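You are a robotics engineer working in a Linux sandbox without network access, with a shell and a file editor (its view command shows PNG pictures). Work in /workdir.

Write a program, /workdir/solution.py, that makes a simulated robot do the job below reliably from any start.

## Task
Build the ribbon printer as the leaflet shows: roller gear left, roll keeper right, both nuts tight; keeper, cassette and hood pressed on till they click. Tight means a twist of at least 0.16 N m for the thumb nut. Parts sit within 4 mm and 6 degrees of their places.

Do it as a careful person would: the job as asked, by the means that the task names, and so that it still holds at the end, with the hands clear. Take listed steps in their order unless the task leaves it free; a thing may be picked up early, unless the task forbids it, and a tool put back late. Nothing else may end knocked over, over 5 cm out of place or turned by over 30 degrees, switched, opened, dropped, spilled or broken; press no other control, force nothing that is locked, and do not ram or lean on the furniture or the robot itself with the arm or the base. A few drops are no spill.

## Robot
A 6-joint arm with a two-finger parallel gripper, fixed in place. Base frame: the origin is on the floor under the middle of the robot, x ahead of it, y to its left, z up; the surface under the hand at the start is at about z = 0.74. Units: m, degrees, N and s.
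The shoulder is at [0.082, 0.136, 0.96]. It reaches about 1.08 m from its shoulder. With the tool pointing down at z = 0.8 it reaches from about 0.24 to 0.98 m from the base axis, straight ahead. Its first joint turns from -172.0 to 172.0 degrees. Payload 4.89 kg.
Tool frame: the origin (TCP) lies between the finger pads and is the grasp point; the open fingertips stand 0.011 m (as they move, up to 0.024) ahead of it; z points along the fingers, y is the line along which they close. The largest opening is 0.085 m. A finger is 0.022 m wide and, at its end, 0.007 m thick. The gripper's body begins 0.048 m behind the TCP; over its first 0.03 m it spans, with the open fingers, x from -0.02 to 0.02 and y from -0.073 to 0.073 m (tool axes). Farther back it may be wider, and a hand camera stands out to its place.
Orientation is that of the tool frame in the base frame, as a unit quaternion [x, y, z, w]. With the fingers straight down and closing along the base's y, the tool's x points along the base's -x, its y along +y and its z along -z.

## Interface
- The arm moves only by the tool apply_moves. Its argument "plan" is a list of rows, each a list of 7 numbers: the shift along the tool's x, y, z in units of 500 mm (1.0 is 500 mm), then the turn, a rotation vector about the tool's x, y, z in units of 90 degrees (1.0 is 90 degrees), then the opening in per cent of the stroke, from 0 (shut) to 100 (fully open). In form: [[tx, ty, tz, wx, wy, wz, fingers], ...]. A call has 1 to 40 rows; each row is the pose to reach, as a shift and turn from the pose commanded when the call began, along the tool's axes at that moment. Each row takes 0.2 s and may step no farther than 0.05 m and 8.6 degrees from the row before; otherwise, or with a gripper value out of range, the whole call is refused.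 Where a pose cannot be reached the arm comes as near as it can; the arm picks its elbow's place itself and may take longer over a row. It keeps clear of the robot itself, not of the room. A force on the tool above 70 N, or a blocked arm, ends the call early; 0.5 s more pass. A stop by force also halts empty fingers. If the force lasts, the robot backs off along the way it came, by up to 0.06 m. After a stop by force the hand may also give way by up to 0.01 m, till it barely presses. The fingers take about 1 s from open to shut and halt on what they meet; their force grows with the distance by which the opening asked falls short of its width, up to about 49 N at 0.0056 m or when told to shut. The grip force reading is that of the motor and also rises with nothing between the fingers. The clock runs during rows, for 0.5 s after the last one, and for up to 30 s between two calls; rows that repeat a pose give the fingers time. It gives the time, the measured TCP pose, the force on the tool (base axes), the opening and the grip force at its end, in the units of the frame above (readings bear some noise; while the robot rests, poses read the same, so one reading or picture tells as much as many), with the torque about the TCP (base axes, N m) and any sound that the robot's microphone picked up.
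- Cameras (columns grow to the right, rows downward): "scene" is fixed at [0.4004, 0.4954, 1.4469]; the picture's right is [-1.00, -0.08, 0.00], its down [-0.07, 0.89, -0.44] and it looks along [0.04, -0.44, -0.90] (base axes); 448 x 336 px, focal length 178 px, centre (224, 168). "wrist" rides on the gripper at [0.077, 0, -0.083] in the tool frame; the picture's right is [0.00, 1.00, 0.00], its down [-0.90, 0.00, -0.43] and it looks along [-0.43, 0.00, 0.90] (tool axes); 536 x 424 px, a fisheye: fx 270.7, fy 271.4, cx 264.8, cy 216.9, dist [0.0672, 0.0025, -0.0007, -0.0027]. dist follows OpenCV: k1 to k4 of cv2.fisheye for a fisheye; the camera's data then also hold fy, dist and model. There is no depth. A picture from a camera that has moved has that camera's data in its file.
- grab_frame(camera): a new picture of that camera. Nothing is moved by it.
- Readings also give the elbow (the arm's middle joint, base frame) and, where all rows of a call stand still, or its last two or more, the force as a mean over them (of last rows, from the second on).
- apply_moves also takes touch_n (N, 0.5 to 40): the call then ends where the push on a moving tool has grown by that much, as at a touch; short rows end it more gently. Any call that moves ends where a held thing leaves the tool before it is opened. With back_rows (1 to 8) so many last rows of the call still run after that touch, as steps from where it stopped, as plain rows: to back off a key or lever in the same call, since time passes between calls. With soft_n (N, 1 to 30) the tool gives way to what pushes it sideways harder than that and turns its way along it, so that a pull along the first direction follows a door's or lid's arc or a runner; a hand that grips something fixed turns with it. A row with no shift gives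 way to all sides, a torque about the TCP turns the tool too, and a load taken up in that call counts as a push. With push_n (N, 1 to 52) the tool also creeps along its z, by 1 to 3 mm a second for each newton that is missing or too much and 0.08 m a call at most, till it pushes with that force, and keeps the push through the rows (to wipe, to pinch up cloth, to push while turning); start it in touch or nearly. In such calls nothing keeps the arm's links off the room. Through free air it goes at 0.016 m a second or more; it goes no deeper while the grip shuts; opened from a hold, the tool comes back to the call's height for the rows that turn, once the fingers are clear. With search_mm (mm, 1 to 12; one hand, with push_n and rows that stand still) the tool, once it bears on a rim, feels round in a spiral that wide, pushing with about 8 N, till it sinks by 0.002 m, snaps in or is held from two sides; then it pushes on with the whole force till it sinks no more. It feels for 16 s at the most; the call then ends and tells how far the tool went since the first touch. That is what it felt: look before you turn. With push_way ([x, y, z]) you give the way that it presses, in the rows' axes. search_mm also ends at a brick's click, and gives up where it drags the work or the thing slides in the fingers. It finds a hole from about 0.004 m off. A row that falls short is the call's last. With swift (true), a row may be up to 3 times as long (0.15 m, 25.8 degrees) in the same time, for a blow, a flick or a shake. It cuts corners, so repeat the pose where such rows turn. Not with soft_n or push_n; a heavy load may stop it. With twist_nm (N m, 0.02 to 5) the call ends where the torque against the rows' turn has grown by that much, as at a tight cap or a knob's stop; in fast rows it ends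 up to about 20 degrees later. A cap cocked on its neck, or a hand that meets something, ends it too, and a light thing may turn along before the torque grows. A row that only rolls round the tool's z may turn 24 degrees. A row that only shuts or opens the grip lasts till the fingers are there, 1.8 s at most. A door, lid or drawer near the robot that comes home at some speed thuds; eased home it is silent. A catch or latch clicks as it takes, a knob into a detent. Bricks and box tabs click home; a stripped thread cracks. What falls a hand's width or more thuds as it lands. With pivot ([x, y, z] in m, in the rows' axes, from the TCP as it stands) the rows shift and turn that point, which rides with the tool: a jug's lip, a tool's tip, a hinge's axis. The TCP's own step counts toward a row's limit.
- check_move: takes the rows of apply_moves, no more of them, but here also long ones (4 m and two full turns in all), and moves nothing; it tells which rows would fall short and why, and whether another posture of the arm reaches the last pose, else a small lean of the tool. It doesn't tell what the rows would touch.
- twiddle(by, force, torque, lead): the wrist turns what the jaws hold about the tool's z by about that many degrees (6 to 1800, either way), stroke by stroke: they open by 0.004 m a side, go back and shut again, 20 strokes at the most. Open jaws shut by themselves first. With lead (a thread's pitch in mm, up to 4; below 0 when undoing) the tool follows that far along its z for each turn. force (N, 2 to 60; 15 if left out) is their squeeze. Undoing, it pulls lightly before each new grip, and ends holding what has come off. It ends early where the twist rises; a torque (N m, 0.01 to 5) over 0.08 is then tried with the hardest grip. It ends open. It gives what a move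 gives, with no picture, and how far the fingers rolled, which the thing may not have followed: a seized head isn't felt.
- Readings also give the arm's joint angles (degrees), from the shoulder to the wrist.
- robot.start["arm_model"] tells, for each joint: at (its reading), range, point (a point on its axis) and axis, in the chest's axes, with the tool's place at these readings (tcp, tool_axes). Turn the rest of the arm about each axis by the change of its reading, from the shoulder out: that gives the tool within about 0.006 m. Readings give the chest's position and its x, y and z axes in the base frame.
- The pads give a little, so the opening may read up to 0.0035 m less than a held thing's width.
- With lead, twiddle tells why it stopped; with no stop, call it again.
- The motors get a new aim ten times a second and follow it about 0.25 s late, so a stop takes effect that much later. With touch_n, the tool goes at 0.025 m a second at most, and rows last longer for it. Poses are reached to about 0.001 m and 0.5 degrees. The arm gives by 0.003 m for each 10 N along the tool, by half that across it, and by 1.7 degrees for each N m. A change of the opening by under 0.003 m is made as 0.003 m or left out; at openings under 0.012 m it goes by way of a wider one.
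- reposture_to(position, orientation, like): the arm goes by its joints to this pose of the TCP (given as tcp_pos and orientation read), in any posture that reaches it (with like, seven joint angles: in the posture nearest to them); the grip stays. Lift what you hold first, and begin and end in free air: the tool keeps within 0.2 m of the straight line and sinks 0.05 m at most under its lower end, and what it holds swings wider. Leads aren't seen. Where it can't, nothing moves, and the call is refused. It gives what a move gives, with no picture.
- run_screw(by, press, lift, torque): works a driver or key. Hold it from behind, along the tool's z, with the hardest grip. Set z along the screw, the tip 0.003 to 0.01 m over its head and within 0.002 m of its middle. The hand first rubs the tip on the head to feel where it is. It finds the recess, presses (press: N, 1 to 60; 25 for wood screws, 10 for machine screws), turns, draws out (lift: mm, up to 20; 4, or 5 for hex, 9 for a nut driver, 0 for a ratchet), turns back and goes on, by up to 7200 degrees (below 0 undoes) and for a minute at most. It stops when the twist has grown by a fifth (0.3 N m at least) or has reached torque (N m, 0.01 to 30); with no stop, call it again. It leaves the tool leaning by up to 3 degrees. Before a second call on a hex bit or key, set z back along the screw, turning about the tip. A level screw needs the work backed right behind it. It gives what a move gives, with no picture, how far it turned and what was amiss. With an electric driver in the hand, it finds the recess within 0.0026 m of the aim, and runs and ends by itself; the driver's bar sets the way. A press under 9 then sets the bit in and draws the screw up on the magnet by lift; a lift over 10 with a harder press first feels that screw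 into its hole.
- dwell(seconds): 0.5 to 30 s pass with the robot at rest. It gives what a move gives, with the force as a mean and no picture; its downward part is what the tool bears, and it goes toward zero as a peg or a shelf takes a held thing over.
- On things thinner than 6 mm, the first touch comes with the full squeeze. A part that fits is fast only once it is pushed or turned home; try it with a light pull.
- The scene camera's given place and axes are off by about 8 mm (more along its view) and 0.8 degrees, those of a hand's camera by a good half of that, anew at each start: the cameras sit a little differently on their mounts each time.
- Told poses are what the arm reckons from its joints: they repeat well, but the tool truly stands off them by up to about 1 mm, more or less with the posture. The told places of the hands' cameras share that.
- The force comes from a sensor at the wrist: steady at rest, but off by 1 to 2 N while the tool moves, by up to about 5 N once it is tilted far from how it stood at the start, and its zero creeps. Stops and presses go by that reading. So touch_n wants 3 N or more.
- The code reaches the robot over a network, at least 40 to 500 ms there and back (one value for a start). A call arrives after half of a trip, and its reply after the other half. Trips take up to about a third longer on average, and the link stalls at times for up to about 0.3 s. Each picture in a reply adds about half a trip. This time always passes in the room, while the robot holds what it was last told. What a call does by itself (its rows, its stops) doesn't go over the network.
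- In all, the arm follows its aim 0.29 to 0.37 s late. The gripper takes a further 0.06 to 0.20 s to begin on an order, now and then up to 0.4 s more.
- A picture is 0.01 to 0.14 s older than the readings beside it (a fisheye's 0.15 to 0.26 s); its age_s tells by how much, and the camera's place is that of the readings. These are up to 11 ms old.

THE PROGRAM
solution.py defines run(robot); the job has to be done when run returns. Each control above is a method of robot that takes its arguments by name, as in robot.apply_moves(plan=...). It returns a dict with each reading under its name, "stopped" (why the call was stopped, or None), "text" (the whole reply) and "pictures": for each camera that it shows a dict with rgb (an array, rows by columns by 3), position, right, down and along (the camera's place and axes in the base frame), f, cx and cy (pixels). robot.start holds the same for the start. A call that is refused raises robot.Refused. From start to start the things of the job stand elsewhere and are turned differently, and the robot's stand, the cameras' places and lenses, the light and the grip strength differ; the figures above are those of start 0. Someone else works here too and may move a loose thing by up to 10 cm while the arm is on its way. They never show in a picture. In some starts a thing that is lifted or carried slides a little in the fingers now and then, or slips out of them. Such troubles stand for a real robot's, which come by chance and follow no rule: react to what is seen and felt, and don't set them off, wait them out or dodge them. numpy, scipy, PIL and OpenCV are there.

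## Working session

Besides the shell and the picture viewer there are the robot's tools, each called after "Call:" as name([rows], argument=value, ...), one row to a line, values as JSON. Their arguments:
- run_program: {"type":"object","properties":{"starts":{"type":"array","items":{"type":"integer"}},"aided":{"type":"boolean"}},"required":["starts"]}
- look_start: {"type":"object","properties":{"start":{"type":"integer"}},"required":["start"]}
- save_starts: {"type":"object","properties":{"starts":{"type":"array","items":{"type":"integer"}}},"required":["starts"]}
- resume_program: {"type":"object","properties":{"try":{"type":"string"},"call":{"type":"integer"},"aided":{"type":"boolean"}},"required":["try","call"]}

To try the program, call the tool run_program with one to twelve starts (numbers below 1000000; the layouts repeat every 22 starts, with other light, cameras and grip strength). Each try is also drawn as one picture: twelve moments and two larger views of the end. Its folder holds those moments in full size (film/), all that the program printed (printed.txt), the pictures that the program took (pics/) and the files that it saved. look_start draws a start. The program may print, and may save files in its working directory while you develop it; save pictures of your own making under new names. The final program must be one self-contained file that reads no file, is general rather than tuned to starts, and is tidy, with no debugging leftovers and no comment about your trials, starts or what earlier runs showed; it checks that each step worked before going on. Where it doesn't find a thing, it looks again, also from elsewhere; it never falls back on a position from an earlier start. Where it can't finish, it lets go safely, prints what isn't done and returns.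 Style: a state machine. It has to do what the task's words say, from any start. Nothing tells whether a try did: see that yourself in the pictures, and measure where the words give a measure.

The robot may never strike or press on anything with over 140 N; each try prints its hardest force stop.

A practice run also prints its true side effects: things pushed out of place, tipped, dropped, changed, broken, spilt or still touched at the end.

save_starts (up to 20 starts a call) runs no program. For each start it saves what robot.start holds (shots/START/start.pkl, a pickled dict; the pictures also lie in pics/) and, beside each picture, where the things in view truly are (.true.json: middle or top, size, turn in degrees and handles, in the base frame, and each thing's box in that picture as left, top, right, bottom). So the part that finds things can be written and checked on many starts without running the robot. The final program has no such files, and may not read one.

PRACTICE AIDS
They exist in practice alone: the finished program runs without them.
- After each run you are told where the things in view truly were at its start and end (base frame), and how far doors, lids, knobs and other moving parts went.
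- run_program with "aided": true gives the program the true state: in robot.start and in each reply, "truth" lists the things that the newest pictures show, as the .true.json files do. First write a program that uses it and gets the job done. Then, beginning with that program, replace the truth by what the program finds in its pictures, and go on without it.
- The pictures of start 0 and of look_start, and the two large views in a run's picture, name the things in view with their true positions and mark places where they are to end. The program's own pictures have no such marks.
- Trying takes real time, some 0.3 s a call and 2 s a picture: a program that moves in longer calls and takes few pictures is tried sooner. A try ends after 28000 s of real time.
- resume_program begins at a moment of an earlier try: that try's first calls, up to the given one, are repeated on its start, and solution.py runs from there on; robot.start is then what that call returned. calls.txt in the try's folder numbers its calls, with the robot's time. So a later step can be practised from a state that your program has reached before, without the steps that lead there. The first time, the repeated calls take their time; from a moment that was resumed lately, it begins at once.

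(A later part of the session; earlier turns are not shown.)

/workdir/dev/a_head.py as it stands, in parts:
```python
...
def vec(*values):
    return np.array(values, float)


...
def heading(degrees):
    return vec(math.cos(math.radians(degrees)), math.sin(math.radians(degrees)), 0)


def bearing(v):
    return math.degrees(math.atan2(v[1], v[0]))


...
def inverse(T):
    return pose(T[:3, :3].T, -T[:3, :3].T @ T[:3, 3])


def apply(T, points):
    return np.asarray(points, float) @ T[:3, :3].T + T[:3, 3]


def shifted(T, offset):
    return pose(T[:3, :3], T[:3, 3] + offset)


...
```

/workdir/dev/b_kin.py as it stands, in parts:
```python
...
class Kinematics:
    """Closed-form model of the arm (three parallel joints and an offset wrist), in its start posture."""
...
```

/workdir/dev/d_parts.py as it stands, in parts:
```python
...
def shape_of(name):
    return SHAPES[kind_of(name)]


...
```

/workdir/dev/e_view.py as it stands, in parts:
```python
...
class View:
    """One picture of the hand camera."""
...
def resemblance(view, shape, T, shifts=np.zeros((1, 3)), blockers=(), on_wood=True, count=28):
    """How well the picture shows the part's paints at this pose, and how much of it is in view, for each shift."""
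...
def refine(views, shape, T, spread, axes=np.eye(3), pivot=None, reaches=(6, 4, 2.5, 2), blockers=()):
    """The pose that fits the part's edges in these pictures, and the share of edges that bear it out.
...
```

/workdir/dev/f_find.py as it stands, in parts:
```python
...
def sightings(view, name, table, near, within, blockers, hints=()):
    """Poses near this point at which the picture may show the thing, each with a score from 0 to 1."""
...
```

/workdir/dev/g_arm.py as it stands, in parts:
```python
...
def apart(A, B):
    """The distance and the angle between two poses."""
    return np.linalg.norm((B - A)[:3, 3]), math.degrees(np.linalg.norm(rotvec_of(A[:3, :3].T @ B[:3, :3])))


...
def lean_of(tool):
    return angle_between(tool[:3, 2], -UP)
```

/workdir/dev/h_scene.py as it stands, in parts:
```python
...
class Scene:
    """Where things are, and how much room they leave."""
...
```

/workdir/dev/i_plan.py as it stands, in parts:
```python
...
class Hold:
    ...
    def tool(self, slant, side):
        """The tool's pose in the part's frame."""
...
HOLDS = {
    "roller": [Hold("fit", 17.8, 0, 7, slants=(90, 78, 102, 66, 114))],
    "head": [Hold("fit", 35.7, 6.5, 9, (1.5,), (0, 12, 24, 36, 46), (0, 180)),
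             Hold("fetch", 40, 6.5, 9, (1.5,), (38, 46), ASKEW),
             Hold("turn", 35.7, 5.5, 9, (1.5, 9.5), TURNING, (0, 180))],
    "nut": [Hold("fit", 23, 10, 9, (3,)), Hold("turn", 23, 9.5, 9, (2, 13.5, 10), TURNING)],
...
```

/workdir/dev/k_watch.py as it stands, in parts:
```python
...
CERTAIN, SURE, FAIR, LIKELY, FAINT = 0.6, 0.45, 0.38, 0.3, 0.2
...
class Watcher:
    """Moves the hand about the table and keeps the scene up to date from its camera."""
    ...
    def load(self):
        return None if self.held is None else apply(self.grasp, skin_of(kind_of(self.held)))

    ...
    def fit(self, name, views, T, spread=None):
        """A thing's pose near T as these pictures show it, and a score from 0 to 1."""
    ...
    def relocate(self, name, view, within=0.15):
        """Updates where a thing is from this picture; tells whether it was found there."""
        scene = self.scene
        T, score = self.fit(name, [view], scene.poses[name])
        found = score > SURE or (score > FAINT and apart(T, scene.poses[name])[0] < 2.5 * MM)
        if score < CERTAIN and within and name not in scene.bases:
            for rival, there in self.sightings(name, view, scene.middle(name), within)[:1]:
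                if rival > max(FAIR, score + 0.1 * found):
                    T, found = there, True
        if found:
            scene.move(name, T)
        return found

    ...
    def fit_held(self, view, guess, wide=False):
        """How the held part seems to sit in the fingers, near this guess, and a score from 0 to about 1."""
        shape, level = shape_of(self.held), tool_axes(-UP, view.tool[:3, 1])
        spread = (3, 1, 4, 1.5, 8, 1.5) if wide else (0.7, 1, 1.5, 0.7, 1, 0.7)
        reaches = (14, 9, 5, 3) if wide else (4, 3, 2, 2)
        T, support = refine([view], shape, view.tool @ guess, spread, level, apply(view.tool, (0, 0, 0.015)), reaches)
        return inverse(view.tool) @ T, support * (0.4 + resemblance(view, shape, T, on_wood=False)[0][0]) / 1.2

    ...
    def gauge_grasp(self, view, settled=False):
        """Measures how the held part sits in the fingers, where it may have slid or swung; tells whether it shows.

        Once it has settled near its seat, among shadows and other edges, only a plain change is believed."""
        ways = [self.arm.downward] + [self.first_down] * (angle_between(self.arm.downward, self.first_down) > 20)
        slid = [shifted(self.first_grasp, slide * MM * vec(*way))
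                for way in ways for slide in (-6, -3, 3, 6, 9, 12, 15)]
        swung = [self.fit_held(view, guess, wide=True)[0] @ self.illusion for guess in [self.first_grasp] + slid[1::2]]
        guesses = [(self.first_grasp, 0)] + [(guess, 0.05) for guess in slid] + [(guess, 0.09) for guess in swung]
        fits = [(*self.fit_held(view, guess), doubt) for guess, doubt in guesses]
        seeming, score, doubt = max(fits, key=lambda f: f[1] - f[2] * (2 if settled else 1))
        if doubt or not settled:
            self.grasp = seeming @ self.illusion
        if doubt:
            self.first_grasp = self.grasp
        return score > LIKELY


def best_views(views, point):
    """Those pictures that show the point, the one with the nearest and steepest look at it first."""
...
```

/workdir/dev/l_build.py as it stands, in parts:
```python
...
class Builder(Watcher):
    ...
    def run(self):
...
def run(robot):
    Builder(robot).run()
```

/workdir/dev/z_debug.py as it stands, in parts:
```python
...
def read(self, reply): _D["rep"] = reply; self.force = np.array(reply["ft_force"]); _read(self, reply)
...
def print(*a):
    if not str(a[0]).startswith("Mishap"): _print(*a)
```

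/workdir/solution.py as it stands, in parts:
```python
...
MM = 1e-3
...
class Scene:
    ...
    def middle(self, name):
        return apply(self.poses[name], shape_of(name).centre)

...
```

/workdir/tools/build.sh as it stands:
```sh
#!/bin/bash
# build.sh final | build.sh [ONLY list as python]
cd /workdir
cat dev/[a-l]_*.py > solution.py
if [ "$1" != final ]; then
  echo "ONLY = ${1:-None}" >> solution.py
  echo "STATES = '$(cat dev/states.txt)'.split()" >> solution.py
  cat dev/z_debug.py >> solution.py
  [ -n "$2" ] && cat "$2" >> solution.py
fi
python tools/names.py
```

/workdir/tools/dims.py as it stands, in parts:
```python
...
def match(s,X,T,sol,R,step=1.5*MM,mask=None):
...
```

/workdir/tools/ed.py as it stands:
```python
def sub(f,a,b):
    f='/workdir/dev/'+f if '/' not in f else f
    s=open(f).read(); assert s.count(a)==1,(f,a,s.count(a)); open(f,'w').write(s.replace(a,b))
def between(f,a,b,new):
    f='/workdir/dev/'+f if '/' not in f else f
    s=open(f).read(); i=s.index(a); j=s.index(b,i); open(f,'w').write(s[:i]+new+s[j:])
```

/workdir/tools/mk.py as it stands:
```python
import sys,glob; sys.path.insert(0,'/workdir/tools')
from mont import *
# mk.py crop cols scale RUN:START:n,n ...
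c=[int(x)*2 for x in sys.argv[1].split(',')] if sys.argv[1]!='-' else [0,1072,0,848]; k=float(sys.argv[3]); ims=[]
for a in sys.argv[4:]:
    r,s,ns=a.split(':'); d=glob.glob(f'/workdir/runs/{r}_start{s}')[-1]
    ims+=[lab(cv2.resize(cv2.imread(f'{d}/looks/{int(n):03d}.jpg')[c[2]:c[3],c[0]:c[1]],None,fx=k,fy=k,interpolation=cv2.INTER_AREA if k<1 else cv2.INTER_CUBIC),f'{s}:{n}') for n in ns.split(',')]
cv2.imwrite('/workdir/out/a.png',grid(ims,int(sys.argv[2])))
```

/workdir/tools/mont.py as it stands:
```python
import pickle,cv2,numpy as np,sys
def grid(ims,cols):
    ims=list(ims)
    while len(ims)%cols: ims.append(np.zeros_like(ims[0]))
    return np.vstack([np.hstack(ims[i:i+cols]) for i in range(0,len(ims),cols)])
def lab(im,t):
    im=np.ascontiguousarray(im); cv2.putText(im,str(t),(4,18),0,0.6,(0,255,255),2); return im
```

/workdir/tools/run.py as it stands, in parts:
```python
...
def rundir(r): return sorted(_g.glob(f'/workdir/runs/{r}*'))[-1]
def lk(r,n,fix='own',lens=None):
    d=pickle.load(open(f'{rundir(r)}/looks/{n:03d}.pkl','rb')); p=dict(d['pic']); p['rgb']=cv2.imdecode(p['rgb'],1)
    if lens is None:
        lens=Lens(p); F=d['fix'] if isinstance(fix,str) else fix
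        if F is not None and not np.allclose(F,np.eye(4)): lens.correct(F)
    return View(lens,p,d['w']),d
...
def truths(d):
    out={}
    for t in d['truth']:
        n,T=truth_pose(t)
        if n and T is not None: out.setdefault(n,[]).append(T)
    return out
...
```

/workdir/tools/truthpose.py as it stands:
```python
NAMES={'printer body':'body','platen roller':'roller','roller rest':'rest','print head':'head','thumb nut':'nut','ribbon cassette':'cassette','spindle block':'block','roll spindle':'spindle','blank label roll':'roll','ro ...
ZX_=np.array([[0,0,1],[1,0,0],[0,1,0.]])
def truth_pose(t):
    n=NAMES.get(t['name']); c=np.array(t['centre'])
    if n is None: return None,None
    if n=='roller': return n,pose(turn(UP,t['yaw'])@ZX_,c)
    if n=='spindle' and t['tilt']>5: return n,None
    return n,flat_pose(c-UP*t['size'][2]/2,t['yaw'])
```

```bash
cd /workdir; cmp solution.py old/final_039.py && echo final-in-place; sed -n '/^plan hood/,$p' runs/041_start1023/log.txt | cut -c1-200 | head -75; python tools/mk.py - 4 0.36 041:1023:66,67,68,69,70,71,74,76
```

```text
final-in-place
plan hood
     cost 0.7 lean 0/0 fit up1.0 open 38 final True
reach hood
   701s apply 1  d [-0.4 -0.1 19.7] z103.4 w62.9/0   
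   706s apply 22  d [220.0 -42.7 7.6] z111.0 w37.7/0   
   look 66
     fit hood 0.00 [0.00 0.00 0.00][0.0 0.0 0.0]
plan hood
     cost 2.8 lean 12/12 fit up1.0 open 38 final True
reach hood
   710s apply 5  d [-14.3 18.3 0.9] z111.9 w37.7/0   
   look 67
     fit hood 0.55 [0.18 0.06 0.00][0.0 0.0 0.1]
take hood
   712s apply 2  d [-2.0 2.4 -14.8] z97.2 w37.7/0   
   715s apply 9 {'touch_n': 6} d [-1.9 7.5 -33.7] z63.5 F [0.2 -0.1 0.5] M [0.01 0.00 0.05] w37.7/0   
   716s apply 1  d [0.0 -0.1 0.0] z63.5 w14.0/37   
   look 68
     fit hood 0.41 [0.17 0.32 0.00][0.0 0.0 0.1]
   718s apply 4  d [0.0 0.1 14.4] z77.6 w14.0/38   
   look 69
     grasp True [1.71 0.07 -0.37] [0.1 -0.2 -0.1]
carry hood
   725s apply 25  d [-225.1 13.3 76.1] z154.0 w14.0/38   
align hood
   look 70
     grasp True [1.84 -0.37 0.89] [-0.2 1.6 -0.1]
     fit body 0.73 [0.42 0.04 0.00][0.0 0.0 -0.0]
   728s apply 4  d [0.5 1.5 -8.5] z145.0 w14.0/38   
   look 71
     grasp True [0.00 0.00 0.00] [0.0 0.0 0.0]
     fit body 0.69 [0.13 0.20 0.00][0.0 0.0 0.1]
insert hood
   732s apply 14 {'touch_n': 5} d [-0.8 -0.4 -22.8] z122.3 F [-0.2 0.1 0.5] M [0.04 0.01 0.05] w14.0/38 stopped in row 11: TOUCH  
     above seat 12.8
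press hood
   734s apply 10 {'push_n': 48, 'push_way': '[0.23 -0.00 0.97]'} d [2.1 0.8 -6.6] z115.7 F [-0.7 -7.6 46.9] M [-0.21 -0.19 -0.01] w14.0/37   
   736s apply 5 {'push_n': 2, 'push_way': '[0.25 -0.01 0.97]'} d [-0.2 0.2 0.4] z116.1 F [1.2 0.5 2.5] M [0.04 -0.41 -0.01] w14.0/37   
     NOTE !! 71 the hood didn't go home
recover hood
   737s apply 3  d [-0.3 0.0 0.0] z116.1 w14.0/37   
   740s apply 7  d [-0.1 -0.3 27.2] z143.3 w14.0/38   
   look 72
     grasp True [0.24 0.16 1.81] [-0.2 -1.3 0.2]
carry hood
   742s apply 4  d [-0.4 -0.5 13.6] z157.0 w14.0/38   
align hood
   look 73
     grasp True [0.92 -0.63 -2.12] [0.1 1.1 -0.0]
     fit body 0.74 [-0.18 -0.29 0.00][0.0 0.0 -0.1]
   744s apply 5  d [0.7 0.6 -12.8] z144.2 w14.0/38   
   look 74
     grasp True [0.00 0.00 0.00] [0.0 0.0 0.0]
     fit body 0.71 [0.02 0.30 0.00][0.0 0.0 0.1]
insert hood
   749s apply 14 {'touch_n': 5} d [0.7 0.4 -27.7] z116.6 F [-0.8 0.1 0.8] M [0.05 -0.20 0.02] w14.0/38 stopped in row 14: TOUCH  
     above seat 7.1
press hood
   752s apply 10 {'push_n': 48, 'push_way': '[0.24 -0.00 0.97]'} d [-0.9 0.0 -0.9] z115.7 F [-5.0 -10.8 46.2] M [-0.25 -0.21 0.00] w14.0/38   
   754s apply 5 {'push_n': 2, 'push_way': '[0.25 -0.01 0.97]'} d [1.0 0.1 0.8] z116.5 F [-0.5 -0.8 2.6] M [0.14 -0.31 -0.03] w14.0/37   
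     NOTE !! 74 the hood didn't go home
recover hood
   755s apply 3  d [0.0 0.0 0.0] z116.5 w14.0/38   
   757s apply 7  d [0.1 0.1 26.2] z142.7 w14.0/37   
   look 75
     grasp True [-0.40 0.56 2.12] [-0.1 -0.1 -0.2]
put_aside hood
carry hood
   762s apply 19  d [188.0 -120.0 -58.5] z84.2 w14.0/38   
set_down hood
   look 76
     grasp True [5.92 0.28 -5.80] [0.7 8.2 0.1]
   764s apply 2  d [1.1 -1.9 -14.1] z70.0 w14.0/38   
   766s apply 10 {'touch_n': 4} d [0.7 0.2 -7.2] z62.8 F [-1.3 0.3 -0.3] M [-0.06 -0.20 0.02] w14.0/38 stopped in row 5: TOUCH  
   767s apply 1  d [0.1 0.0 0.0] z62.8 w22.0/0   
```

View /workdir/out/a.png

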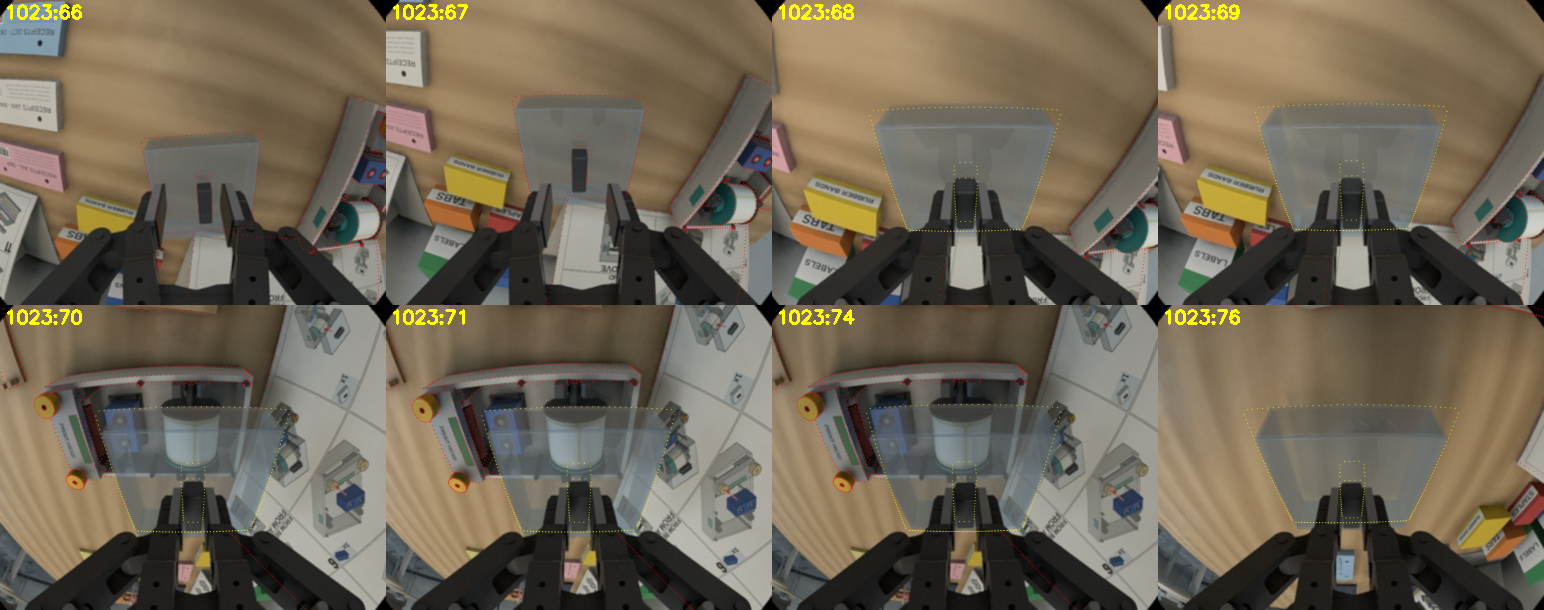

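```bash
cd /workdir; cat > /tmp/h.py <<'EOF'
exec(open('/workdir/tools/run.py').read())
r='041_start1023'; W=Watcher.__new__(Watcher); W.held=None; W.barren=collections.defaultdict(list)
v,d=lk(r,67); TT=truths(d)['hood'][0]; W.scene=Scene(None or Kinematics(pickle.load(open('/workdir/shots/11/start.pkl','rb'))),d['table']); TT[2,3]=d['poses']['hood'][2,3]
B=lk(r,68)[1]['poses']['hood']; print('believed err',(inverse(TT)@B)[:3,3]*1000)
for n in (66,67,68):
    v,d=lk(r,n); W.scene.poses=dict(d['poses'])
    for tag,G in (('true',TT),('believed',B)):
        F,s=W.fit('hood',[v],G); print(n,tag,round(s,2),((inverse(TT)@F)[:3,3]*1000).round(1),end=' | ')
    print([(round(s,2),((inverse(TT)@F)[:2,3]*1000).round(0)) for s,F in W.sightings('hood',v,TT[:3,3],0.15)[:3]])
EOF
python /tmp/h.py; grep -n -A42 "^def sightings" dev/f_find.py | cut -d- -f2- | cut -c1-130
```

```text
believed err [12.349  0.995  0.   ]
66 true 0.69 [1.4 1.  0. ] | 66 believed 0.45 [12.4  1.   0. ] | [(np.float64(0.69), array([2., 1.])), (np.float64(0.23), array([  65., -195.])), (np.float64(0.05), array([  50., -169.]))]
67 true 0.67 [1.2 1.  0. ] | 67 believed 0.55 [12.3  1.   0. ] | [(np.float64(0.54), array([13.,  1.])), (np.float64(0.27), array([  65., -193.]))]
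68 true 0.63 [-0.5  0.6  0. ] | 68 believed 0.41 [12.2  0.7  0. ] | [(np.float64(0.45), array([14.,  1.])), (np.float64(0.06), array([  32., -161.]))]
93:def sightings(view, name, table, near, within, blockers, hints=()):
    """Poses near this point at which the picture may show the thing, each with a score from 0 to 1."""
    shape, found = SHAPES[name], []
    spread = (6, 6, 3, 6, 6, 6) if name == "spindle" else (6, 6, 0, 0, 0, 6)
    for spot in [*hints, *likely_spots(view, LOOKS[name], table, near, within, 6)]:
        score, T = best_stance(view, name, spot, blockers)
        if score < 0.45:
            continue
        # Wood on wood shows its turn by its edges alone.
        guesses = [flat_pose(T[:3, 3], yaw) for yaw in range(0, 90, 7)] if name == "block" else [T]
        T, support = max((refine([view], shape, T, spread, blockers=blockers) for T in guesses), key=lambda f: f[1])
        score, share = resemblance(view, shape, T, blockers=blockers)
        if share[0] > 0.4:
            found.append((score[0] * support * min(1, 0.3 + share[0]), T))
    return found


def orientations(name, count=110):
    """Orientations spread evenly over all the ways in which the thing may lie."""
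    spins = [0] if is_round(name) else range(0, 180 if name in HALF_TURN_ALIKE else 360, 20)
    tilts = np.degrees(np.arccos(np.linspace(1, 0 if name in ("roll", "hood") else -1, count)))
    return [turn(UP, 137.5 * k) @ turn(vec(1, 0, 0), tilt) @ turn(UP, spin)
            for k, tilt in enumerate(tilts) for spin in spins]


def any_poses(views, name, middle, blockers, most=16):
    """Poses of any kind round this point at which the pictures look most like the thing."""
    shape = SHAPES[name]
    cube = np.array(list(itertools.product((-1, 0, 1), repeat=3)))
    nudges = [np.eye(3)] + [turn(axis, angle) for axis in np.eye(3) for angle in (-8, 8)]

    def tried(R, place, roam):
        T = pose(R, place - R @ shape.centre)
        likes = [resemblance(view, shape, T, cube * roam, blockers, on_wood=False, count=18) for view in views]
        scores = np.mean([score * np.minimum(1, 0.6 + share) for score, share in likes], axis=0)
        return scores.max(), R, place + cube[scores.argmax()] * roam

    chosen = []
    for _, R, place in sorted((tried(R, middle, shape.radius / 6) for R in orientations(name)), key=lambda f: -f[0]):
        axes = [2] if is_round(name) else [0, 2]
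        if all(max(angle_between(R[:, i], T[:3, i]) for i in axes) > 25 for T in chosen):
            for roam in shape.radius / vec(8, 12, 24):
                _, R, place = max((tried(nudge @ R, place, roam) for nudge in nudges), key=lambda f: f[0])
```

```bash
cd /workdir; echo "reach spindle scores (all logged runs):"; for f in runs/0{26,27,32,33,41}_start*/log.txt; do grep -A5 "^reach spindle" $f | grep -m1 "fit spindle" | awk '{printf "%s ", $3}'; done; echo; grep -A5 "^reach spindle" runs/041_start1023/log.txt | grep "fit spindle"
cat > /tmp/n.py <<'EOF'
exec(open('/workdir/tools/run.py').read())
W=Watcher.__new__(Watcher); W.held=None; W.barren=collections.defaultdict(list); cnt=0
for r in sorted(_g.glob('/workdir/runs/02[67]_start*')+_g.glob('/workdir/runs/03[23]_start*')+_g.glob('/workdir/runs/041*')):
    r=r.split('/')[-1]; state=None; n=0; first=False
    for line in open(rundir(r)+'/log.txt'):
        if not line.startswith(' '): state=line.strip()
        m=re.match(r'   look (\d+)',line)
        if m: n=int(m[1]); first=True
        m=re.match(r'     fit (\w+(?: \d)?) ([0-9.]+)',line)
        if m and first and state.split()[0] in('reach','take','align','verify'):
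            first=False; name=m[1]
            if not 0.1<float(m[2])<CERTAIN: continue
            v,d=lk(r,n)
            if name not in d['poses']: continue
            W.scene=Scene.__new__(Scene); W.scene.poses=d['poses']; W.held=d['held']; W.grasp=d['grasp']
            T,s=W.fit(name,[v],d['poses'][name]); cnt+=1
            F,b=max((W.fit(name,[v],shifted(T,0.012*heading(bearing(T[:3,0])+a))) for a in (0,90,180,270)),key=lambda f:f[1])
            if b>max(FAIR,s+0.07) and apart(F,T)[0]>0.002:
                c=[np.array(t['centre']) for t in d['truth']]; e=lambda X: round(1000*min([np.linalg.norm((apply(X,shape_of(name).centre)-p)[:2]) for p in c] or [9]),1)
                print(r[-9:],n,state,name,round(s,2),round(b,2),'err',e(T),'->',e(F),flush=True)
print(cnt)
EOF
timeout 560 python /tmp/n.py
```

```text
reach spindle scores (all logged runs):
0.48 0.66 0.82 0.67 0.58 0.79 0.76 0.50 0.72 0.70 0.81 0.84 0.68 0.65 0.85 0.60 0.84 0.79 0.91 0.73 0.55 0.75 0.85 0.81 0.74 0.60 0.87 0.86 0.74 0.53 0.84 0.73 0.70 0.86 0.71 0.80 0.72 0.79 0.85 0.65 0.81 0.82 0.91 0.71 0.55 0.86 0.73 
     fit spindle 0.86 [0.56 0.51 0.00][-0.0 -0.0 0.1]
_start325 16 reach roller roller 0.13 0.51 err 6.3 -> 4.5
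_start409 111 take hood hood 0.54 0.63 err 0.7 -> 2.2
_start410 13 align spindle block 0.59 0.7 err 0.7 -> 4.9
_start410 14 align spindle block 0.58 0.67 err 0.7 -> 5.2
_start411 43 take cassette cassette 0.35 0.79 err 4.3 -> 2.2
```

```bash
cd /workdir; cat > /tmp/s.py <<'EOF'
exec(open('/workdir/tools/run.py').read()); import json
def pic(run,i,lens,w):
    f=sorted(_g.glob(f'/workdir/runs/{run}/pics/*wrist*.png'))[i]; p=json.load(open(f[:-4]+'.json')); p=p.get('camera',p) if isinstance(p.get('camera'),dict) else p
    p['rgb']=cv2.imread(f)[...,::-1].copy(); return View(lens,p,w)
v,d=lk('041_start1023',20); lens=v.lens
W=Watcher.__new__(Watcher); W.held=None; W.barren=collections.defaultdict(list); W.scene=Scene.__new__(Scene); W.scene.poses={}; W.scene.table=d['table']
for grp,a in (((12,13,14),(9,15)),((18,19,20),(21,)),((24,25,26),(27,))):
    V=[pic('040_start1023',i,lens,0.07) for i in grp]
    S=[T for v in V for s,T in W.sightings('spindle',v,vec(0.07,0.471,0.74),0.15)[:1]]
    T,s=max((W.fit('spindle',V,T) for T in S),key=lambda f:f[1]); print(grp,round(s,2),apply(T,shape_of('spindle').centre),T[:3,2])
    for i in a:
        v=pic('040_start1023',i,lens,0.048); F,s=W.fit('spindle',[v],T); F2,sup=refine([v],shape_of('spindle'),T,(5,5,3,4,4,5),blockers=[])
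        print('  view',i,'lean',round(lean_of(v.tool)),'score',round(s,2),'support',round(sup,2),'moved',round(apart(F,T)[0]*1000,1),'rel',apply(inverse(v.tool),apply(T,(0,0,0.056))).round(3))
v,d=lk('041_start1027',20); lens=v.lens; W.held='reel'; hold=HOLDS['reel'][0]
for i in (77,78,79,80,81,82,86,88,97):
    v=pic('040_start1027',i,lens,0.054); best=[]
    for sl in hold.slants:
        G=inverse(hold.tool(sl,0)); T,s=W.fit_held(v,G); best.append((round(s,2),sl,round(refine([v],shape_of('reel'),v.tool@T,(0.1,)*6)[1],2),round(resemblance(v,shape_of('reel'),v.tool@T,on_wood=False)[0][0],2)))
    print(i,round(lean_of(v.tool)),[tuple(map(float,b)) for b in sorted(best)[-2:]])
EOF
timeout 500 python /tmp/s.py
```

```text
(12, 13, 14) 0.65 [0.147 0.525 0.761] [-0.766 -0.568 -0.302]
  view 9 lean 43 score 0.41 support 0.65 moved 3.0 rel [-0.001 -0.001  0.066]
  view 15 lean 42 score 0.39 support 0.62 moved 3.0 rel [-0.     0.001  0.066]
(18, 19, 20) 0.65 [0.147 0.525 0.76 ] [-0.767 -0.567 -0.301]
  view 21 lean 43 score 0.39 support 0.63 moved 2.9 rel [ 0.    -0.001  0.065]
(24, 25, 26) 0.66 [0.147 0.525 0.761] [-0.766 -0.567 -0.302]
  view 27 lean 28 score 0.43 support 0.64 moved 2.2 rel [-0.     0.     0.067]
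77 52 [(0.21, -60.0, 0.28, 0.56), (0.4, -52.0, 0.51, 0.54)]
78 52 [(0.38, -45.0, 0.46, 0.55), (0.4, -52.0, 0.51, 0.56)]
79 39 [(0.29, -60.0, 0.36, 0.58), (0.38, -52.0, 0.47, 0.59)]
80 38 [(0.28, -60.0, 0.34, 0.57), (0.3, -52.0, 0.36, 0.58)]
81 38 [(0.27, -45.0, 0.34, 0.56), (0.3, -52.0, 0.36, 0.58)]
82 38 [(0.34, -60.0, 0.42, 0.58), (0.35, -52.0, 0.42, 0.59)]
86 39 [(0.26, -60.0, 0.34, 0.56), (0.27, -52.0, 0.32, 0.57)]
88 38 [(0.32, -60.0, 0.38, 0.62), (0.45, -52.0, 0.53, 0.62)]
97 1 [(0.36, 90.0, 0.44, 0.56), (0.53, -90.0, 0.6, 0.69)]
```

```bash
cd /workdir; python - <<'EOF'
exec(open('/workdir/tools/ed.py').read())
sub('dev/k_watch.py','''        found = score > SURE or (score > FAINT and apart(T, scene.poses[name])[0] < 2.5 * MM)
        if score < CERTAIN and within and name not in scene.bases:
            for rival, there in self.sightings(name, view, scene.middle(name), within)[:1]:
                if rival > max(FAIR, score + 0.1 * found):
                    T, found = there, True
''','''        found = score > SURE or (score > FAINT and apart(T, scene.poses[name])[0] < 12.5 * MM * score)
        if score < CERTAIN and name not in scene.bases:
            # The outline may have settled on a neighbouring edge of the thing.
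            nudged = [shifted(T, 12 * MM * heading(bearing(T[:3, 0]) + side)) for side in range(0, 360, 90)]
            rivals = [(merit - 0.06, there) for there, merit in (self.fit(name, [view], guess) for guess in nudged)]
            rivals += self.sightings(name, view, scene.middle(name), within)[:1] if within else []
            rival, there = max(rivals, key=lambda f: f[0])
            if rival > max(FAIR, score + 0.1 * found):
                T, found = there, True
''')
sub('dev/k_watch.py','''        return score > LIKELY


def best_views''','''        return score > (FAINT if settled else LIKELY)


def best_views''')
EOF
cat > /tmp/h2.py <<'EOF'
exec(open('/workdir/tools/run.py').read())
r='041_start1023'; W=Watcher.__new__(Watcher); W.held=None; W.barren=collections.defaultdict(list)
TT=truths(lk(r,67)[1])['hood'][0]
v,d=lk(r,68); W.scene=Scene(Kinematics(pickle.load(open('/workdir/shots/11/start.pkl','rb'))),d['table']); W.scene.poses=dict(d['poses'])
t=time.time(); print(W.relocate('hood',v,0),((inverse(TT)@W.scene.poses['hood'])[:2,3]*1000).round(1),round(time.time()-t,1),'s')
EOF
python /tmp/h2.py; cp -r dev old/dev_042; tools/build.sh final; awk 'length>120' solution.py; cp solution.py old/final_042.py
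```

```text
True [-0.5  0.6] 0.2 s
```

Call:
run_program(starts=[1033,1034,1035,1036,1037,1038,1039,1040,1041,1042,1043])

```text
start 1033: the program ran to its end; ended at 783 s after 195 calls; force stops 0; side effects: none; picture: runs/042_start1033/film.png
truly, at the start (base frame, m): printer body middle [0.578, 0.564, 0.774], turned 16.0 degrees; roll spindle middle [0.335, 0.595, 0.792], turned -79.0 degrees; blank label roll middle [0.276, 0.739, 0.764], turned -137.0 degrees; platen roller middle [0.416, 0.507, 0.759], turned -16.0 degrees; print head middle [0.74, 0.432, 0.745], turned -3.0 degrees; roll keeper middle [0.304, 0.372, 0.747], turned 120.0 degrees; ribbon cassette middle [0.517, 0.383, 0.756], turned -178.0 degrees; roll hood middle [0.783, 0.528, 0.764], turned 177.0 degrees; thumb nut middle [0.707, 0.322, 0.747], turned -152.0 degrees; thumb nut middle [0.784, 0.255, 0.747], turned -21.0 degrees
truly, at the end (base frame, m): printer body middle [0.578, 0.564, 0.774], turned 15.0 degrees; roll spindle middle [0.565, 0.61, 0.784], turned -75.0 degrees; blank label roll middle [0.566, 0.61, 0.783], turned 105.0 degrees; platen roller middle [0.595, 0.498, 0.771], turned 15.0 degrees; print head middle [0.599, 0.486, 0.79], turned 16.0 degrees; roll keeper middle [0.596, 0.619, 0.784], turned 105.0 degrees; ribbon cassette middle [0.584, 0.539, 0.764], turned -165.0 degrees; roll hood middle [0.564, 0.613, 0.81], turned -165.0 degrees; thumb nut middle [0.555, 0.467, 0.803], turned -154.0 degrees; thumb nut middle [0.646, 0.491, 0.803], turned -10.0 degrees; spindle block middle [0.42, 0.61, 0.754], turned 0.0 degrees; roller rest middle [0.416, 0.508, 0.751], turned -15.0 degrees; leaflet middle [0.555, 0.809, 0.873], turned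 3.0 degrees; staple carton middle [0.86, 0.8, 0.755], turned -6.0 degrees; rubber band carton middle [0.91, 0.732, 0.753], turned -3.0 degrees
All steps are done.

start 1034: the program ran to its end; ended at 795 s after 211 calls; force stops 0; side effects: none; picture: runs/042_start1034/film.png
truly, at the start (base frame, m): printer body middle [0.805, 0.257, 0.774], turned -47.0 degrees; roll spindle middle [0.592, 0.354, 0.76], turned 136.0 degrees; blank label roll middle [0.684, 0.552, 0.764], turned -153.0 degrees; platen roller middle [0.594, 0.274, 0.759], turned -69.0 degrees; print head middle [0.66, 0.14, 0.745], turned -100.0 degrees; roll keeper middle [0.56, 0.495, 0.747], turned -99.0 degrees; ribbon cassette middle [0.687, 0.316, 0.756], turned 73.0 degrees; roll hood middle [0.981, 0.115, 0.764], turned -87.0 degrees; thumb nut middle [0.822, 0.053, 0.747], turned -63.0 degrees; thumb nut middle [0.719, -0.046, 0.747], turned -93.0 degrees; roller rest middle [0.595, 0.274, 0.751], turned -69.0 degrees
truly, at the end (base frame, m): printer body middle [0.804, 0.257, 0.774], turned -47.0 degrees; roll spindle middle [0.84, 0.29, 0.784], turned -137.0 degrees; blank label roll middle [0.84, 0.289, 0.783], turned 43.0 degrees; platen roller middle [0.754, 0.21, 0.771], turned -47.0 degrees; print head middle [0.746, 0.202, 0.79], turned -47.0 degrees; roll keeper middle [0.862, 0.266, 0.784], turned -137.0 degrees; ribbon cassette middle [0.785, 0.239, 0.764], turned 133.0 degrees; roll hood middle [0.841, 0.291, 0.81], turned -47.0 degrees; thumb nut middle [0.708, 0.232, 0.803], turned -65.0 degrees; thumb nut middle [0.772, 0.163, 0.803], turned -86.0 degrees; spindle block middle [0.728, 0.417, 0.754], turned -45.0 degrees; roller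 rest middle [0.593, 0.278, 0.751], turned -67.0 degrees; leaflet middle [0.993, 0.455, 0.873], turned -45.0 degrees; staple carton middle [1.174, 0.24, 0.755], turned -51.0 degrees; rubber band carton middle [1.161, 0.157, 0.753], turned -48.0 degrees
All steps are done.

start 1035: the program ran to its end; ended at 837 s after 214 calls; force stops 0; side effects: none; picture: runs/042_start1035/film.png
truly, at the start (base frame, m): printer body middle [0.487, 0.654, 0.774], turned 9.0 degrees; roll spindle middle [0.295, 0.474, 0.792], turned 135.0 degrees; blank label roll middle [0.174, 0.784, 0.764], turned -39.0 degrees; platen roller middle [0.337, 0.595, 0.759], turned 23.0 degrees; print head middle [0.627, 0.461, 0.745], turned 142.0 degrees; roll keeper middle [0.203, 0.617, 0.747], turned 125.0 degrees; ribbon cassette middle [0.397, 0.486, 0.756], turned 17.0 degrees; roll hood middle [0.694, 0.63, 0.764], turned 153.0 degrees; thumb nut middle [0.76, 0.465, 0.747], turned -164.0 degrees; thumb nut middle [0.764, 0.516, 0.747], turned -41.0 degrees
truly, at the end (base frame, m): printer body middle [0.486, 0.653, 0.774], turned 9.0 degrees; roll spindle middle [0.478, 0.7, 0.784], turned -81.0 degrees; blank label roll middle [0.479, 0.7, 0.783], turned -81.0 degrees; platen roller middle [0.497, 0.585, 0.771], turned 9.0 degrees; print head middle [0.499, 0.574, 0.79], turned 9.0 degrees; roll keeper middle [0.51, 0.705, 0.784], turned 99.0 degrees; ribbon cassette middle [0.49, 0.627, 0.764], turned 9.0 degrees; roll hood middle [0.478, 0.703, 0.81], turned -171.0 degrees; thumb nut middle [0.454, 0.559, 0.803], turned -167.0 degrees; thumb nut middle [0.547, 0.574, 0.803], turned -45.0 degrees; roller rest middle [0.337, 0.596, 0.751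], turned 23.0 degrees; spindle block middle [0.32, 0.71, 0.754], turned 0.0 degrees; leaflet middle [0.47, 0.906, 0.873], turned 3.0 degrees; staple carton middle [0.76, 0.9, 0.755], turned -6.0 degrees; rubber band carton middle [0.81, 0.832, 0.753], turned -3.0 degrees
Mishap: the head isn't where it was.
All steps are done.

start 1036: the program ran to its end; ended at 1151 s after 291 calls; force stops 0; side effects: none; picture: runs/042_start1036/film.png
truly, at the start (base frame, m): printer body middle [0.508, 0.478, 0.774], turned 9.0 degrees; roll spindle middle [0.549, 0.667, 0.792], turned 107.0 degrees; blank label roll middle [0.2, 0.67, 0.764], turned -54.0 degrees; platen roller middle [0.32, 0.489, 0.759], turned -29.0 degrees; print head middle [0.843, 0.665, 0.745], turned -61.0 degrees; roll keeper middle [0.2, 0.509, 0.747], turned 90.0 degrees; ribbon cassette middle [0.648, 0.332, 0.756], turned -100.0 degrees; roll hood middle [0.675, 0.628, 0.764], turned -78.0 degrees; thumb nut middle [0.722, 0.396, 0.747], turned 55.0 degrees; thumb nut middle [0.852, 0.527, 0.747], turned -91.0 degrees
truly, at the end (base frame, m): printer body middle [0.508, 0.478, 0.774], turned 8.0 degrees; roll spindle middle [0.501, 0.526, 0.784], turned 99.0 degrees; blank label roll middle [0.501, 0.525, 0.783], turned -81.0 degrees; platen roller middle [0.518, 0.41, 0.771], turned 9.0 degrees; print head middle [0.519, 0.399, 0.79], turned 8.0 degrees; roll keeper middle [0.533, 0.53, 0.784], turned 99.0 degrees; ribbon cassette middle [0.512, 0.452, 0.764], turned 8.0 degrees; roll hood middle [0.5, 0.528, 0.81], turned -172.0 degrees; thumb nut middle [0.474, 0.384, 0.803], turned 44.0 degrees; thumb nut middle [0.567, 0.398, 0.803], turned -61.0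 degrees; roller rest middle [0.32, 0.489, 0.751], turned -29.0 degrees; spindle block middle [0.37, 0.66, 0.754], turned 0.0 degrees; leaflet middle [0.53, 0.874, 0.873], turned 0.0 degrees
Mishap: the head didn't come up.
Mishap: the arm was stopped on its way (stopped in row 6: the held thing left the tool; the commanded pose is now the measured one).
Mishap: the arm was stopped on its way (stopped in row 8: the held thing left the tool; the commanded pose is now the measured one).
Mishap: the arm was stopped on its way (stopped in row 10: the held thing left the tool; the commanded pose is now the measured one).
All steps are done.

start 1037: the program ran to its end; ended at 1235 s after 342 calls; force stops 0; side effects: none; picture: runs/042_start1037/film.png
truly, at the start (base frame, m): printer body middle [0.629, -0.074, 0.774], turned 84.0 degrees; roll spindle middle [0.878, 0.073, 0.77], turned -82.0 degrees; blank label roll middle [0.892, 0.222, 0.764], turned -178.0 degrees; platen roller middle [0.638, 0.077, 0.759], turned -111.0 degrees; print head middle [0.484, -0.234, 0.745], turned -132.0 degrees; roll keeper middle [0.685, 0.249, 0.747], turned 107.0 degrees; ribbon cassette middle [0.823, -0.405, 0.756], turned 166.0 degrees; roll hood middle [0.803, -0.224, 0.764], turned -89.0 degrees; thumb nut middle [0.651, -0.225, 0.747], turned 56.0 degrees; thumb nut middle [0.82, -0.324, 0.747], turned 161.0 degrees; roller rest middle [0.638, 0.077, 0.751], turned -111.0 degrees
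truly, at the end (base frame, m): printer body middle [0.629, -0.074, 0.774], turned 84.0 degrees; roll spindle middle [0.581, -0.069, 0.784], turned -6.0 degrees; blank label roll middle [0.581, -0.068, 0.783], turned 174.0 degrees; platen roller middle [0.698, -0.082, 0.771], turned 84.0 degrees; print head middle [0.709, -0.083, 0.79], turned 84.0 degrees; roll keeper middle [0.584, -0.037, 0.784], turned 174.0 degrees; ribbon cassette middle [0.655, -0.077, 0.764], turned -96.0 degrees; roll hood middle [0.579, -0.069, 0.81], turned -96.0 degrees; thumb nut middle [0.712, -0.13, 0.803], turned -59.0 degrees; thumb nut middle [0.722, -0.037, 0.803], turned 167.0 degrees; roller rest middle [0.639, 0.077, 0.751], turned -111.0 degrees; spindle block middle [0.76, 0.092, 0.754], turned -85.0 degrees; leaflet middle [1.015, -0.083, 0.873], turned -89.0 degrees
Mishap: the arm was stopped on its way (stopped in row 6: the held thing left the tool; the commanded pose is now the measured one).
All steps are done.

start 1038: the program ran to its end; ended at 918 s after 223 calls; force stops 0; side effects: none; picture: runs/042_start1038/film.png
truly, at the start (base frame, m): printer body middle [0.534, 0.627, 0.774], turned -2.0 degrees; roll spindle middle [0.245, 0.676, 0.792], turned 101.0 degrees; blank label roll middle [0.202, 0.491, 0.764], turned 138.0 degrees; platen roller middle [0.363, 0.534, 0.759], turned 35.0 degrees; print head middle [0.618, 0.376, 0.745], turned -83.0 degrees; roll keeper middle [0.212, 0.586, 0.747], turned -16.0 degrees; ribbon cassette middle [0.758, 0.514, 0.756], turned -93.0 degrees; roll hood middle [0.7, 0.664, 0.764], turned -5.0 degrees; thumb nut middle [0.677, 0.573, 0.747], turned -172.0 degrees; thumb nut middle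 [0.808, 0.557, 0.747], turned 23.0 degrees; roller rest middle [0.363, 0.534, 0.751], turned 35.0 degrees
truly, at the end (base frame, m): printer body middle [0.534, 0.627, 0.774], turned -2.0 degrees; roll spindle middle [0.535, 0.675, 0.784], turned 88.0 degrees; blank label roll middle [0.536, 0.675, 0.783], turned 88.0 degrees; platen roller middle [0.531, 0.558, 0.771], turned -2.0 degrees; print head middle [0.53, 0.547, 0.79], turned -3.0 degrees; roll keeper middle [0.567, 0.674, 0.784], turned 88.0 degrees; ribbon cassette middle [0.533, 0.601, 0.764], turned -2.0 degrees; roll hood middle [0.536, 0.678, 0.81], turned -2.0 degrees; thumb nut middle [0.483, 0.541, 0.803], turned 171.0 degrees; thumb nut middle [0.577, 0.537, 0.803], turned 106.0 degrees; spindle block middle [0.37, 0.66, 0.754], turned 0.0 degrees; leaflet middle [0.477, 0.855, 0.873], turned -1.0 degrees; roller rest middle [0.363, 0.534, 0.751], turned 34.0 degrees; staple carton middle [0.81, 0.85, 0.755], turned -6.0 degrees; rubber band carton middle [0.86, 0.782, 0.753], turned -3.0 degrees; ribbon carton middle [0.815, 0.93, 0.785], turned 3.0 degrees
Mishap: the arm was stopped on its way (stopped in row 5: the held thing left the tool; the commanded pose is now the measured one).
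All steps are done.

start 1039: the program ran to its end; ended at 894 s after 224 calls; force stops 0; side effects: none; picture: runs/042_start1039/film.png
truly, at the start (base frame, m): printer body middle [0.824, -0.012, 0.774], turned -37.0 degrees; roll spindle middle [0.813, 0.246, 0.776], turned 79.0 degrees; blank label roll middle [0.731, 0.28, 0.764], turned -34.0 degrees; platen roller middle [0.632, 0.067, 0.759], turned -38.0 degrees; print head middle [0.588, -0.007, 0.745], turned 162.0 degrees; roll keeper middle [0.587, 0.217, 0.747], turned -140.0 degrees; ribbon cassette middle [1.066, -0.227, 0.756], turned -91.0 degrees; roll hood middle [0.961, -0.104, 0.764], turned -48.0 degrees; thumb nut middle [0.877, -0.257, 0.747], turned -63.0 degrees; thumb nut middle [0.663, -0.314, 0.747], turned 120.0 degrees
truly, at the end (base frame, m): printer body middle [0.824, -0.012, 0.774], turned -37.0 degrees; roll spindle middle [0.852, 0.026, 0.784], turned 53.0 degrees; blank label roll middle [0.853, 0.026, 0.783], turned -127.0 degrees; platen roller middle [0.782, -0.066, 0.771], turned -36.0 degrees; print head middle [0.776, -0.077, 0.79], turned -37.0 degrees; roll keeper middle [0.878, 0.007, 0.784], turned -127.0 degrees; ribbon cassette middle [0.808, -0.033, 0.764], turned -37.0 degrees; roll hood middle [0.854, 0.028, 0.81], turned -37.0 degrees; thumb nut middle [0.733, -0.054, 0.803], turned -71.0 degrees; thumb nut middle [0.809, -0.111, 0.803], turned 118.0 degrees; spindle block middle [0.77, 0.143, 0.754], turned -39.0 degrees; roller rest middle [0.633, 0.068, 0.751], turned -38.0 degrees; leaflet middle [1.033, 0.199, 0.873], turned -45.0 degrees; rubber band carton middle [1.196, -0.091, 0.753], turned -48.0 degrees; staple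 carton middle [1.209, -0.007, 0.755], turned -51.0 degrees
All steps are done.

start 1040: the program ran to its end; ended at 914 s after 246 calls; force stops 0; side effects: none; picture: runs/042_start1040/film.png
truly, at the start (base frame, m): printer body middle [0.573, 0.629, 0.774], turned -21.0 degrees; roll spindle middle [0.272, 0.653, 0.792], turned 82.0 degrees; blank label roll middle [0.294, 0.795, 0.764], turned -56.0 degrees; platen roller middle [0.398, 0.512, 0.759], turned -12.0 degrees; print head middle [0.599, 0.436, 0.745], turned 50.0 degrees; roll keeper middle [0.264, 0.55, 0.747], turned 171.0 degrees; ribbon cassette middle [0.77, 0.442, 0.756], turned 162.0 degrees; roll hood middle [0.851, 0.626, 0.764], turned -96.0 degrees; thumb nut middle [0.731, 0.593, 0.747], turned -45.0 degrees
truly, at the end (base frame, m): printer body middle [0.573, 0.629, 0.774], turned -21.0 degrees; roll spindle middle [0.589, 0.673, 0.784], turned 69.0 degrees; blank label roll middle [0.59, 0.673, 0.783], turned -111.0 degrees; platen roller middle [0.549, 0.564, 0.771], turned -21.0 degrees; print head middle [0.545, 0.553, 0.79], turned -21.0 degrees; roll keeper middle [0.619, 0.662, 0.784], turned 69.0 degrees; ribbon cassette middle [0.564, 0.604, 0.764], turned 159.0 degrees; roll hood middle [0.591, 0.676, 0.81], turned 159.0 degrees; thumb nut middle [0.586, 0.53, 0.803], turned -56.0 degrees; thumb nut middle [0.498, 0.563, 0.803], turned 164.0 degrees; spindle block middle [0.42, 0.659, 0.754], turned 0.0 degrees; leaflet middle [0.582, 0.866, 0.873], turned 0.0 degrees; roller rest middle [0.398, 0.513, 0.751], turned -12.0 degrees; staple carton middle [0.86, 0.85, 0.755], turned -6.0 degrees; rubber band carton middle [0.91, 0.782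, 0.753], turned -3.0 degrees; ribbon carton middle [0.865, 0.93, 0.785], turned 3.0 degrees
Mishap: the arm was stopped on its way (stopped in row 7: the held thing left the tool; the commanded pose is now the measured one).
Mishap: the arm was stopped on its way (stopped in row 7: the held thing left the tool; the commanded pose is now the measured one).
All steps are done.

start 1041: the program ran to its end; ended at 839 s after 215 calls; force stops 0; side effects: none; picture: runs/042_start1041/film.png
truly, at the start (base frame, m): printer body middle [0.528, 0.648, 0.774], turned -176.0 degrees; roll spindle middle [0.572, 0.437, 0.792], turned 126.0 degrees; blank label roll middle [0.259, 0.587, 0.764], turned 106.0 degrees; platen roller middle [0.355, 0.458, 0.759], turned -23.0 degrees; print head middle [0.666, 0.275, 0.745], turned -26.0 degrees; roll keeper middle [0.183, 0.493, 0.747], turned -7.0 degrees; ribbon cassette middle [0.843, 0.579, 0.756], turned 9.0 degrees; roll hood middle [0.738, 0.679, 0.764], turned 1.0 degrees; thumb nut middle [0.66, 0.446, 0.747], turned -14.0 degrees; roller rest middle [0.356, 0.458, 0.751], turned -23.0 degrees
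truly, at the end (base frame, m): printer body middle [0.528, 0.648, 0.774], turned -176.0 degrees; roll spindle middle [0.531, 0.601, 0.784], turned 94.0 degrees; blank label roll middle [0.531, 0.601, 0.783], turned 94.0 degrees; platen roller middle [0.523, 0.717, 0.771], turned -176.0 degrees; print head middle [0.522, 0.729, 0.79], turned -176.0 degrees; roll keeper middle [0.499, 0.599, 0.784], turned -86.0 degrees; ribbon cassette middle [0.526, 0.674, 0.764], turned -176.0 degrees; roll hood middle [0.531, 0.598, 0.81], turned 4.0 degrees; thumb nut middle [0.475, 0.733, 0.803], turned -8.0 degrees; thumb nut middle [0.568, 0.74, 0.803], turned -58.0 degrees; spindle block middle [0.37, 0.66, 0.754], turned 0.0 degrees; leaflet middle [0.53, 0.874, 0.873], turned 0.0 degrees; roller rest middle [0.356, 0.458, 0.751], turned -23.0 degrees; staple carton middle [0.81, 0.85, 0.755], turned -6.0 degrees; rubber band carton middle [0.86, 0.782, 0.753], turned -3.0 degrees; ribbon carton middle [0.815, 0.93, 0.785], turned 3.0 degrees
All steps are done.

start 1042: the program ran to its end; ended at 1235 s after 330 calls; force stops 0; side effects: none; picture: runs/042_start1042/film.png
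truly, at the start (base frame, m): printer body middle [0.647, 0.383, 0.774], turned 81.0 degrees; roll spindle middle [0.621, 0.655, 0.777], turned -16.0 degrees; blank label roll middle [0.374, 0.59, 0.764], turned -103.0 degrees; platen roller middle [0.428, 0.487, 0.759], turned 6.0 degrees; print head middle [0.895, 0.535, 0.745], turned 96.0 degrees; roll keeper middle [0.369, 0.373, 0.747], turned -7.0 degrees; ribbon cassette middle [0.916, 0.253, 0.756], turned 6.0 degrees; roll hood middle [0.751, 0.547, 0.764], turned -82.0 degrees; thumb nut middle [0.747, 0.201, 0.747], turned 18.0 degrees; thumb nut middle [0.886, 0.42, 0.747], turned 83.0 degrees; roller rest middle [0.428, 0.487, 0.751], turned 6.0 degrees
truly, at the end (base frame, m): printer body middle [0.647, 0.383, 0.774], turned 81.0 degrees; roll spindle middle [0.6, 0.391, 0.784], turned -9.0 degrees; blank label roll middle [0.6, 0.392, 0.783], turned -9.0 degrees; platen roller middle [0.716, 0.373, 0.771], turned 81.0 degrees; print head middle [0.726, 0.371, 0.79], turned 81.0 degrees; roll keeper middle [0.605, 0.423, 0.784], turned -9.0 degrees; ribbon cassette middle [0.672, 0.379, 0.764], turned -99.0 degrees; roll hood middle [0.597, 0.391, 0.81], turned -99.0 degrees; thumb nut middle [0.741, 0.416, 0.803], turned 28.0 degrees; thumb nut middle [0.727, 0.323, 0.803], turned -152.0 degrees; spindle block middle [0.588, 0.548, 0.754], turned 3.0 degrees; roller rest middle [0.428, 0.487, 0.751], turned 6.0 degrees; leaflet middle [0.63, 0.773, 0.873], turned 0.0 degrees
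Mishap: the arm was stopped on its way (stopped in row 11: the held thing left the tool; the commanded pose is now the measured one).
Mishap: the nut 1 isn't where it was.
All steps are done.

start 1043: the program ran to its end; ended at 734 s after 205 calls; force stops 0; side effects: none; picture: runs/042_start1043/film.png
truly, at the start (base frame, m): printer body middle [0.771, -0.306, 0.774], turned -95.0 degrees; roll spindle middle [0.715, -0.187, 0.792], turned 8.0 degrees; blank label roll middle [0.837, 0.004, 0.764], turned -86.0 degrees; platen roller middle [0.627, -0.092, 0.759], turned -100.0 degrees; print head middle [0.549, -0.244, 0.745], turned -124.0 degrees; roll keeper middle [0.68, 0.046, 0.747], turned -13.0 degrees; ribbon cassette middle [0.587, -0.499, 0.756], turned 154.0 degrees; roll hood middle [0.825, -0.474, 0.764], turned -77.0 degrees; thumb nut middle [0.589, -0.34, 0.747], turned 176.0 degrees; thumb nut middle [0.429, -0.475, 0.747], turned 25.0 degrees; roller rest middle [0.627, -0.092, 0.751], turned -100.0 degrees; spindle block middle [0.81, -0.12, 0.754], turned -90.0 degrees
truly, at the end (base frame, m): printer body middle [0.771, -0.306, 0.774], turned -95.0 degrees; roll spindle middle [0.819, -0.31, 0.784], turned -6.0 degrees; blank label roll middle [0.819, -0.311, 0.783], turned 174.0 degrees; platen roller middle [0.703, -0.299, 0.771], turned -95.0 degrees; print head middle [0.691, -0.298, 0.79], turned -95.0 degrees; roll keeper middle [0.816, -0.342, 0.784], turned 174.0 degrees; ribbon cassette middle [0.745, -0.303, 0.764], turned -96.0 degrees; roll hood middle [0.821, -0.31, 0.81], turned -95.0 degrees; thumb nut middle [0.679, -0.344, 0.803], turned 176.0 degrees; thumb nut middle [0.688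, -0.251, 0.803], turned 19.0 degrees; spindle block middle [0.81, -0.12, 0.754], turned -90.0 degrees; leaflet middle [1.014, -0.227, 0.873], turned -88.0 degrees; roller rest middle [0.627, -0.092, 0.751], turned -101.0 degrees; staple carton middle [1.0, -0.56, 0.755], turned -96.0 degrees; rubber band carton middle [0.932, -0.61, 0.753], turned -93.0 degrees; ribbon carton middle [1.08, -0.565, 0.785], turned -87.0 degrees
All steps are done.
```

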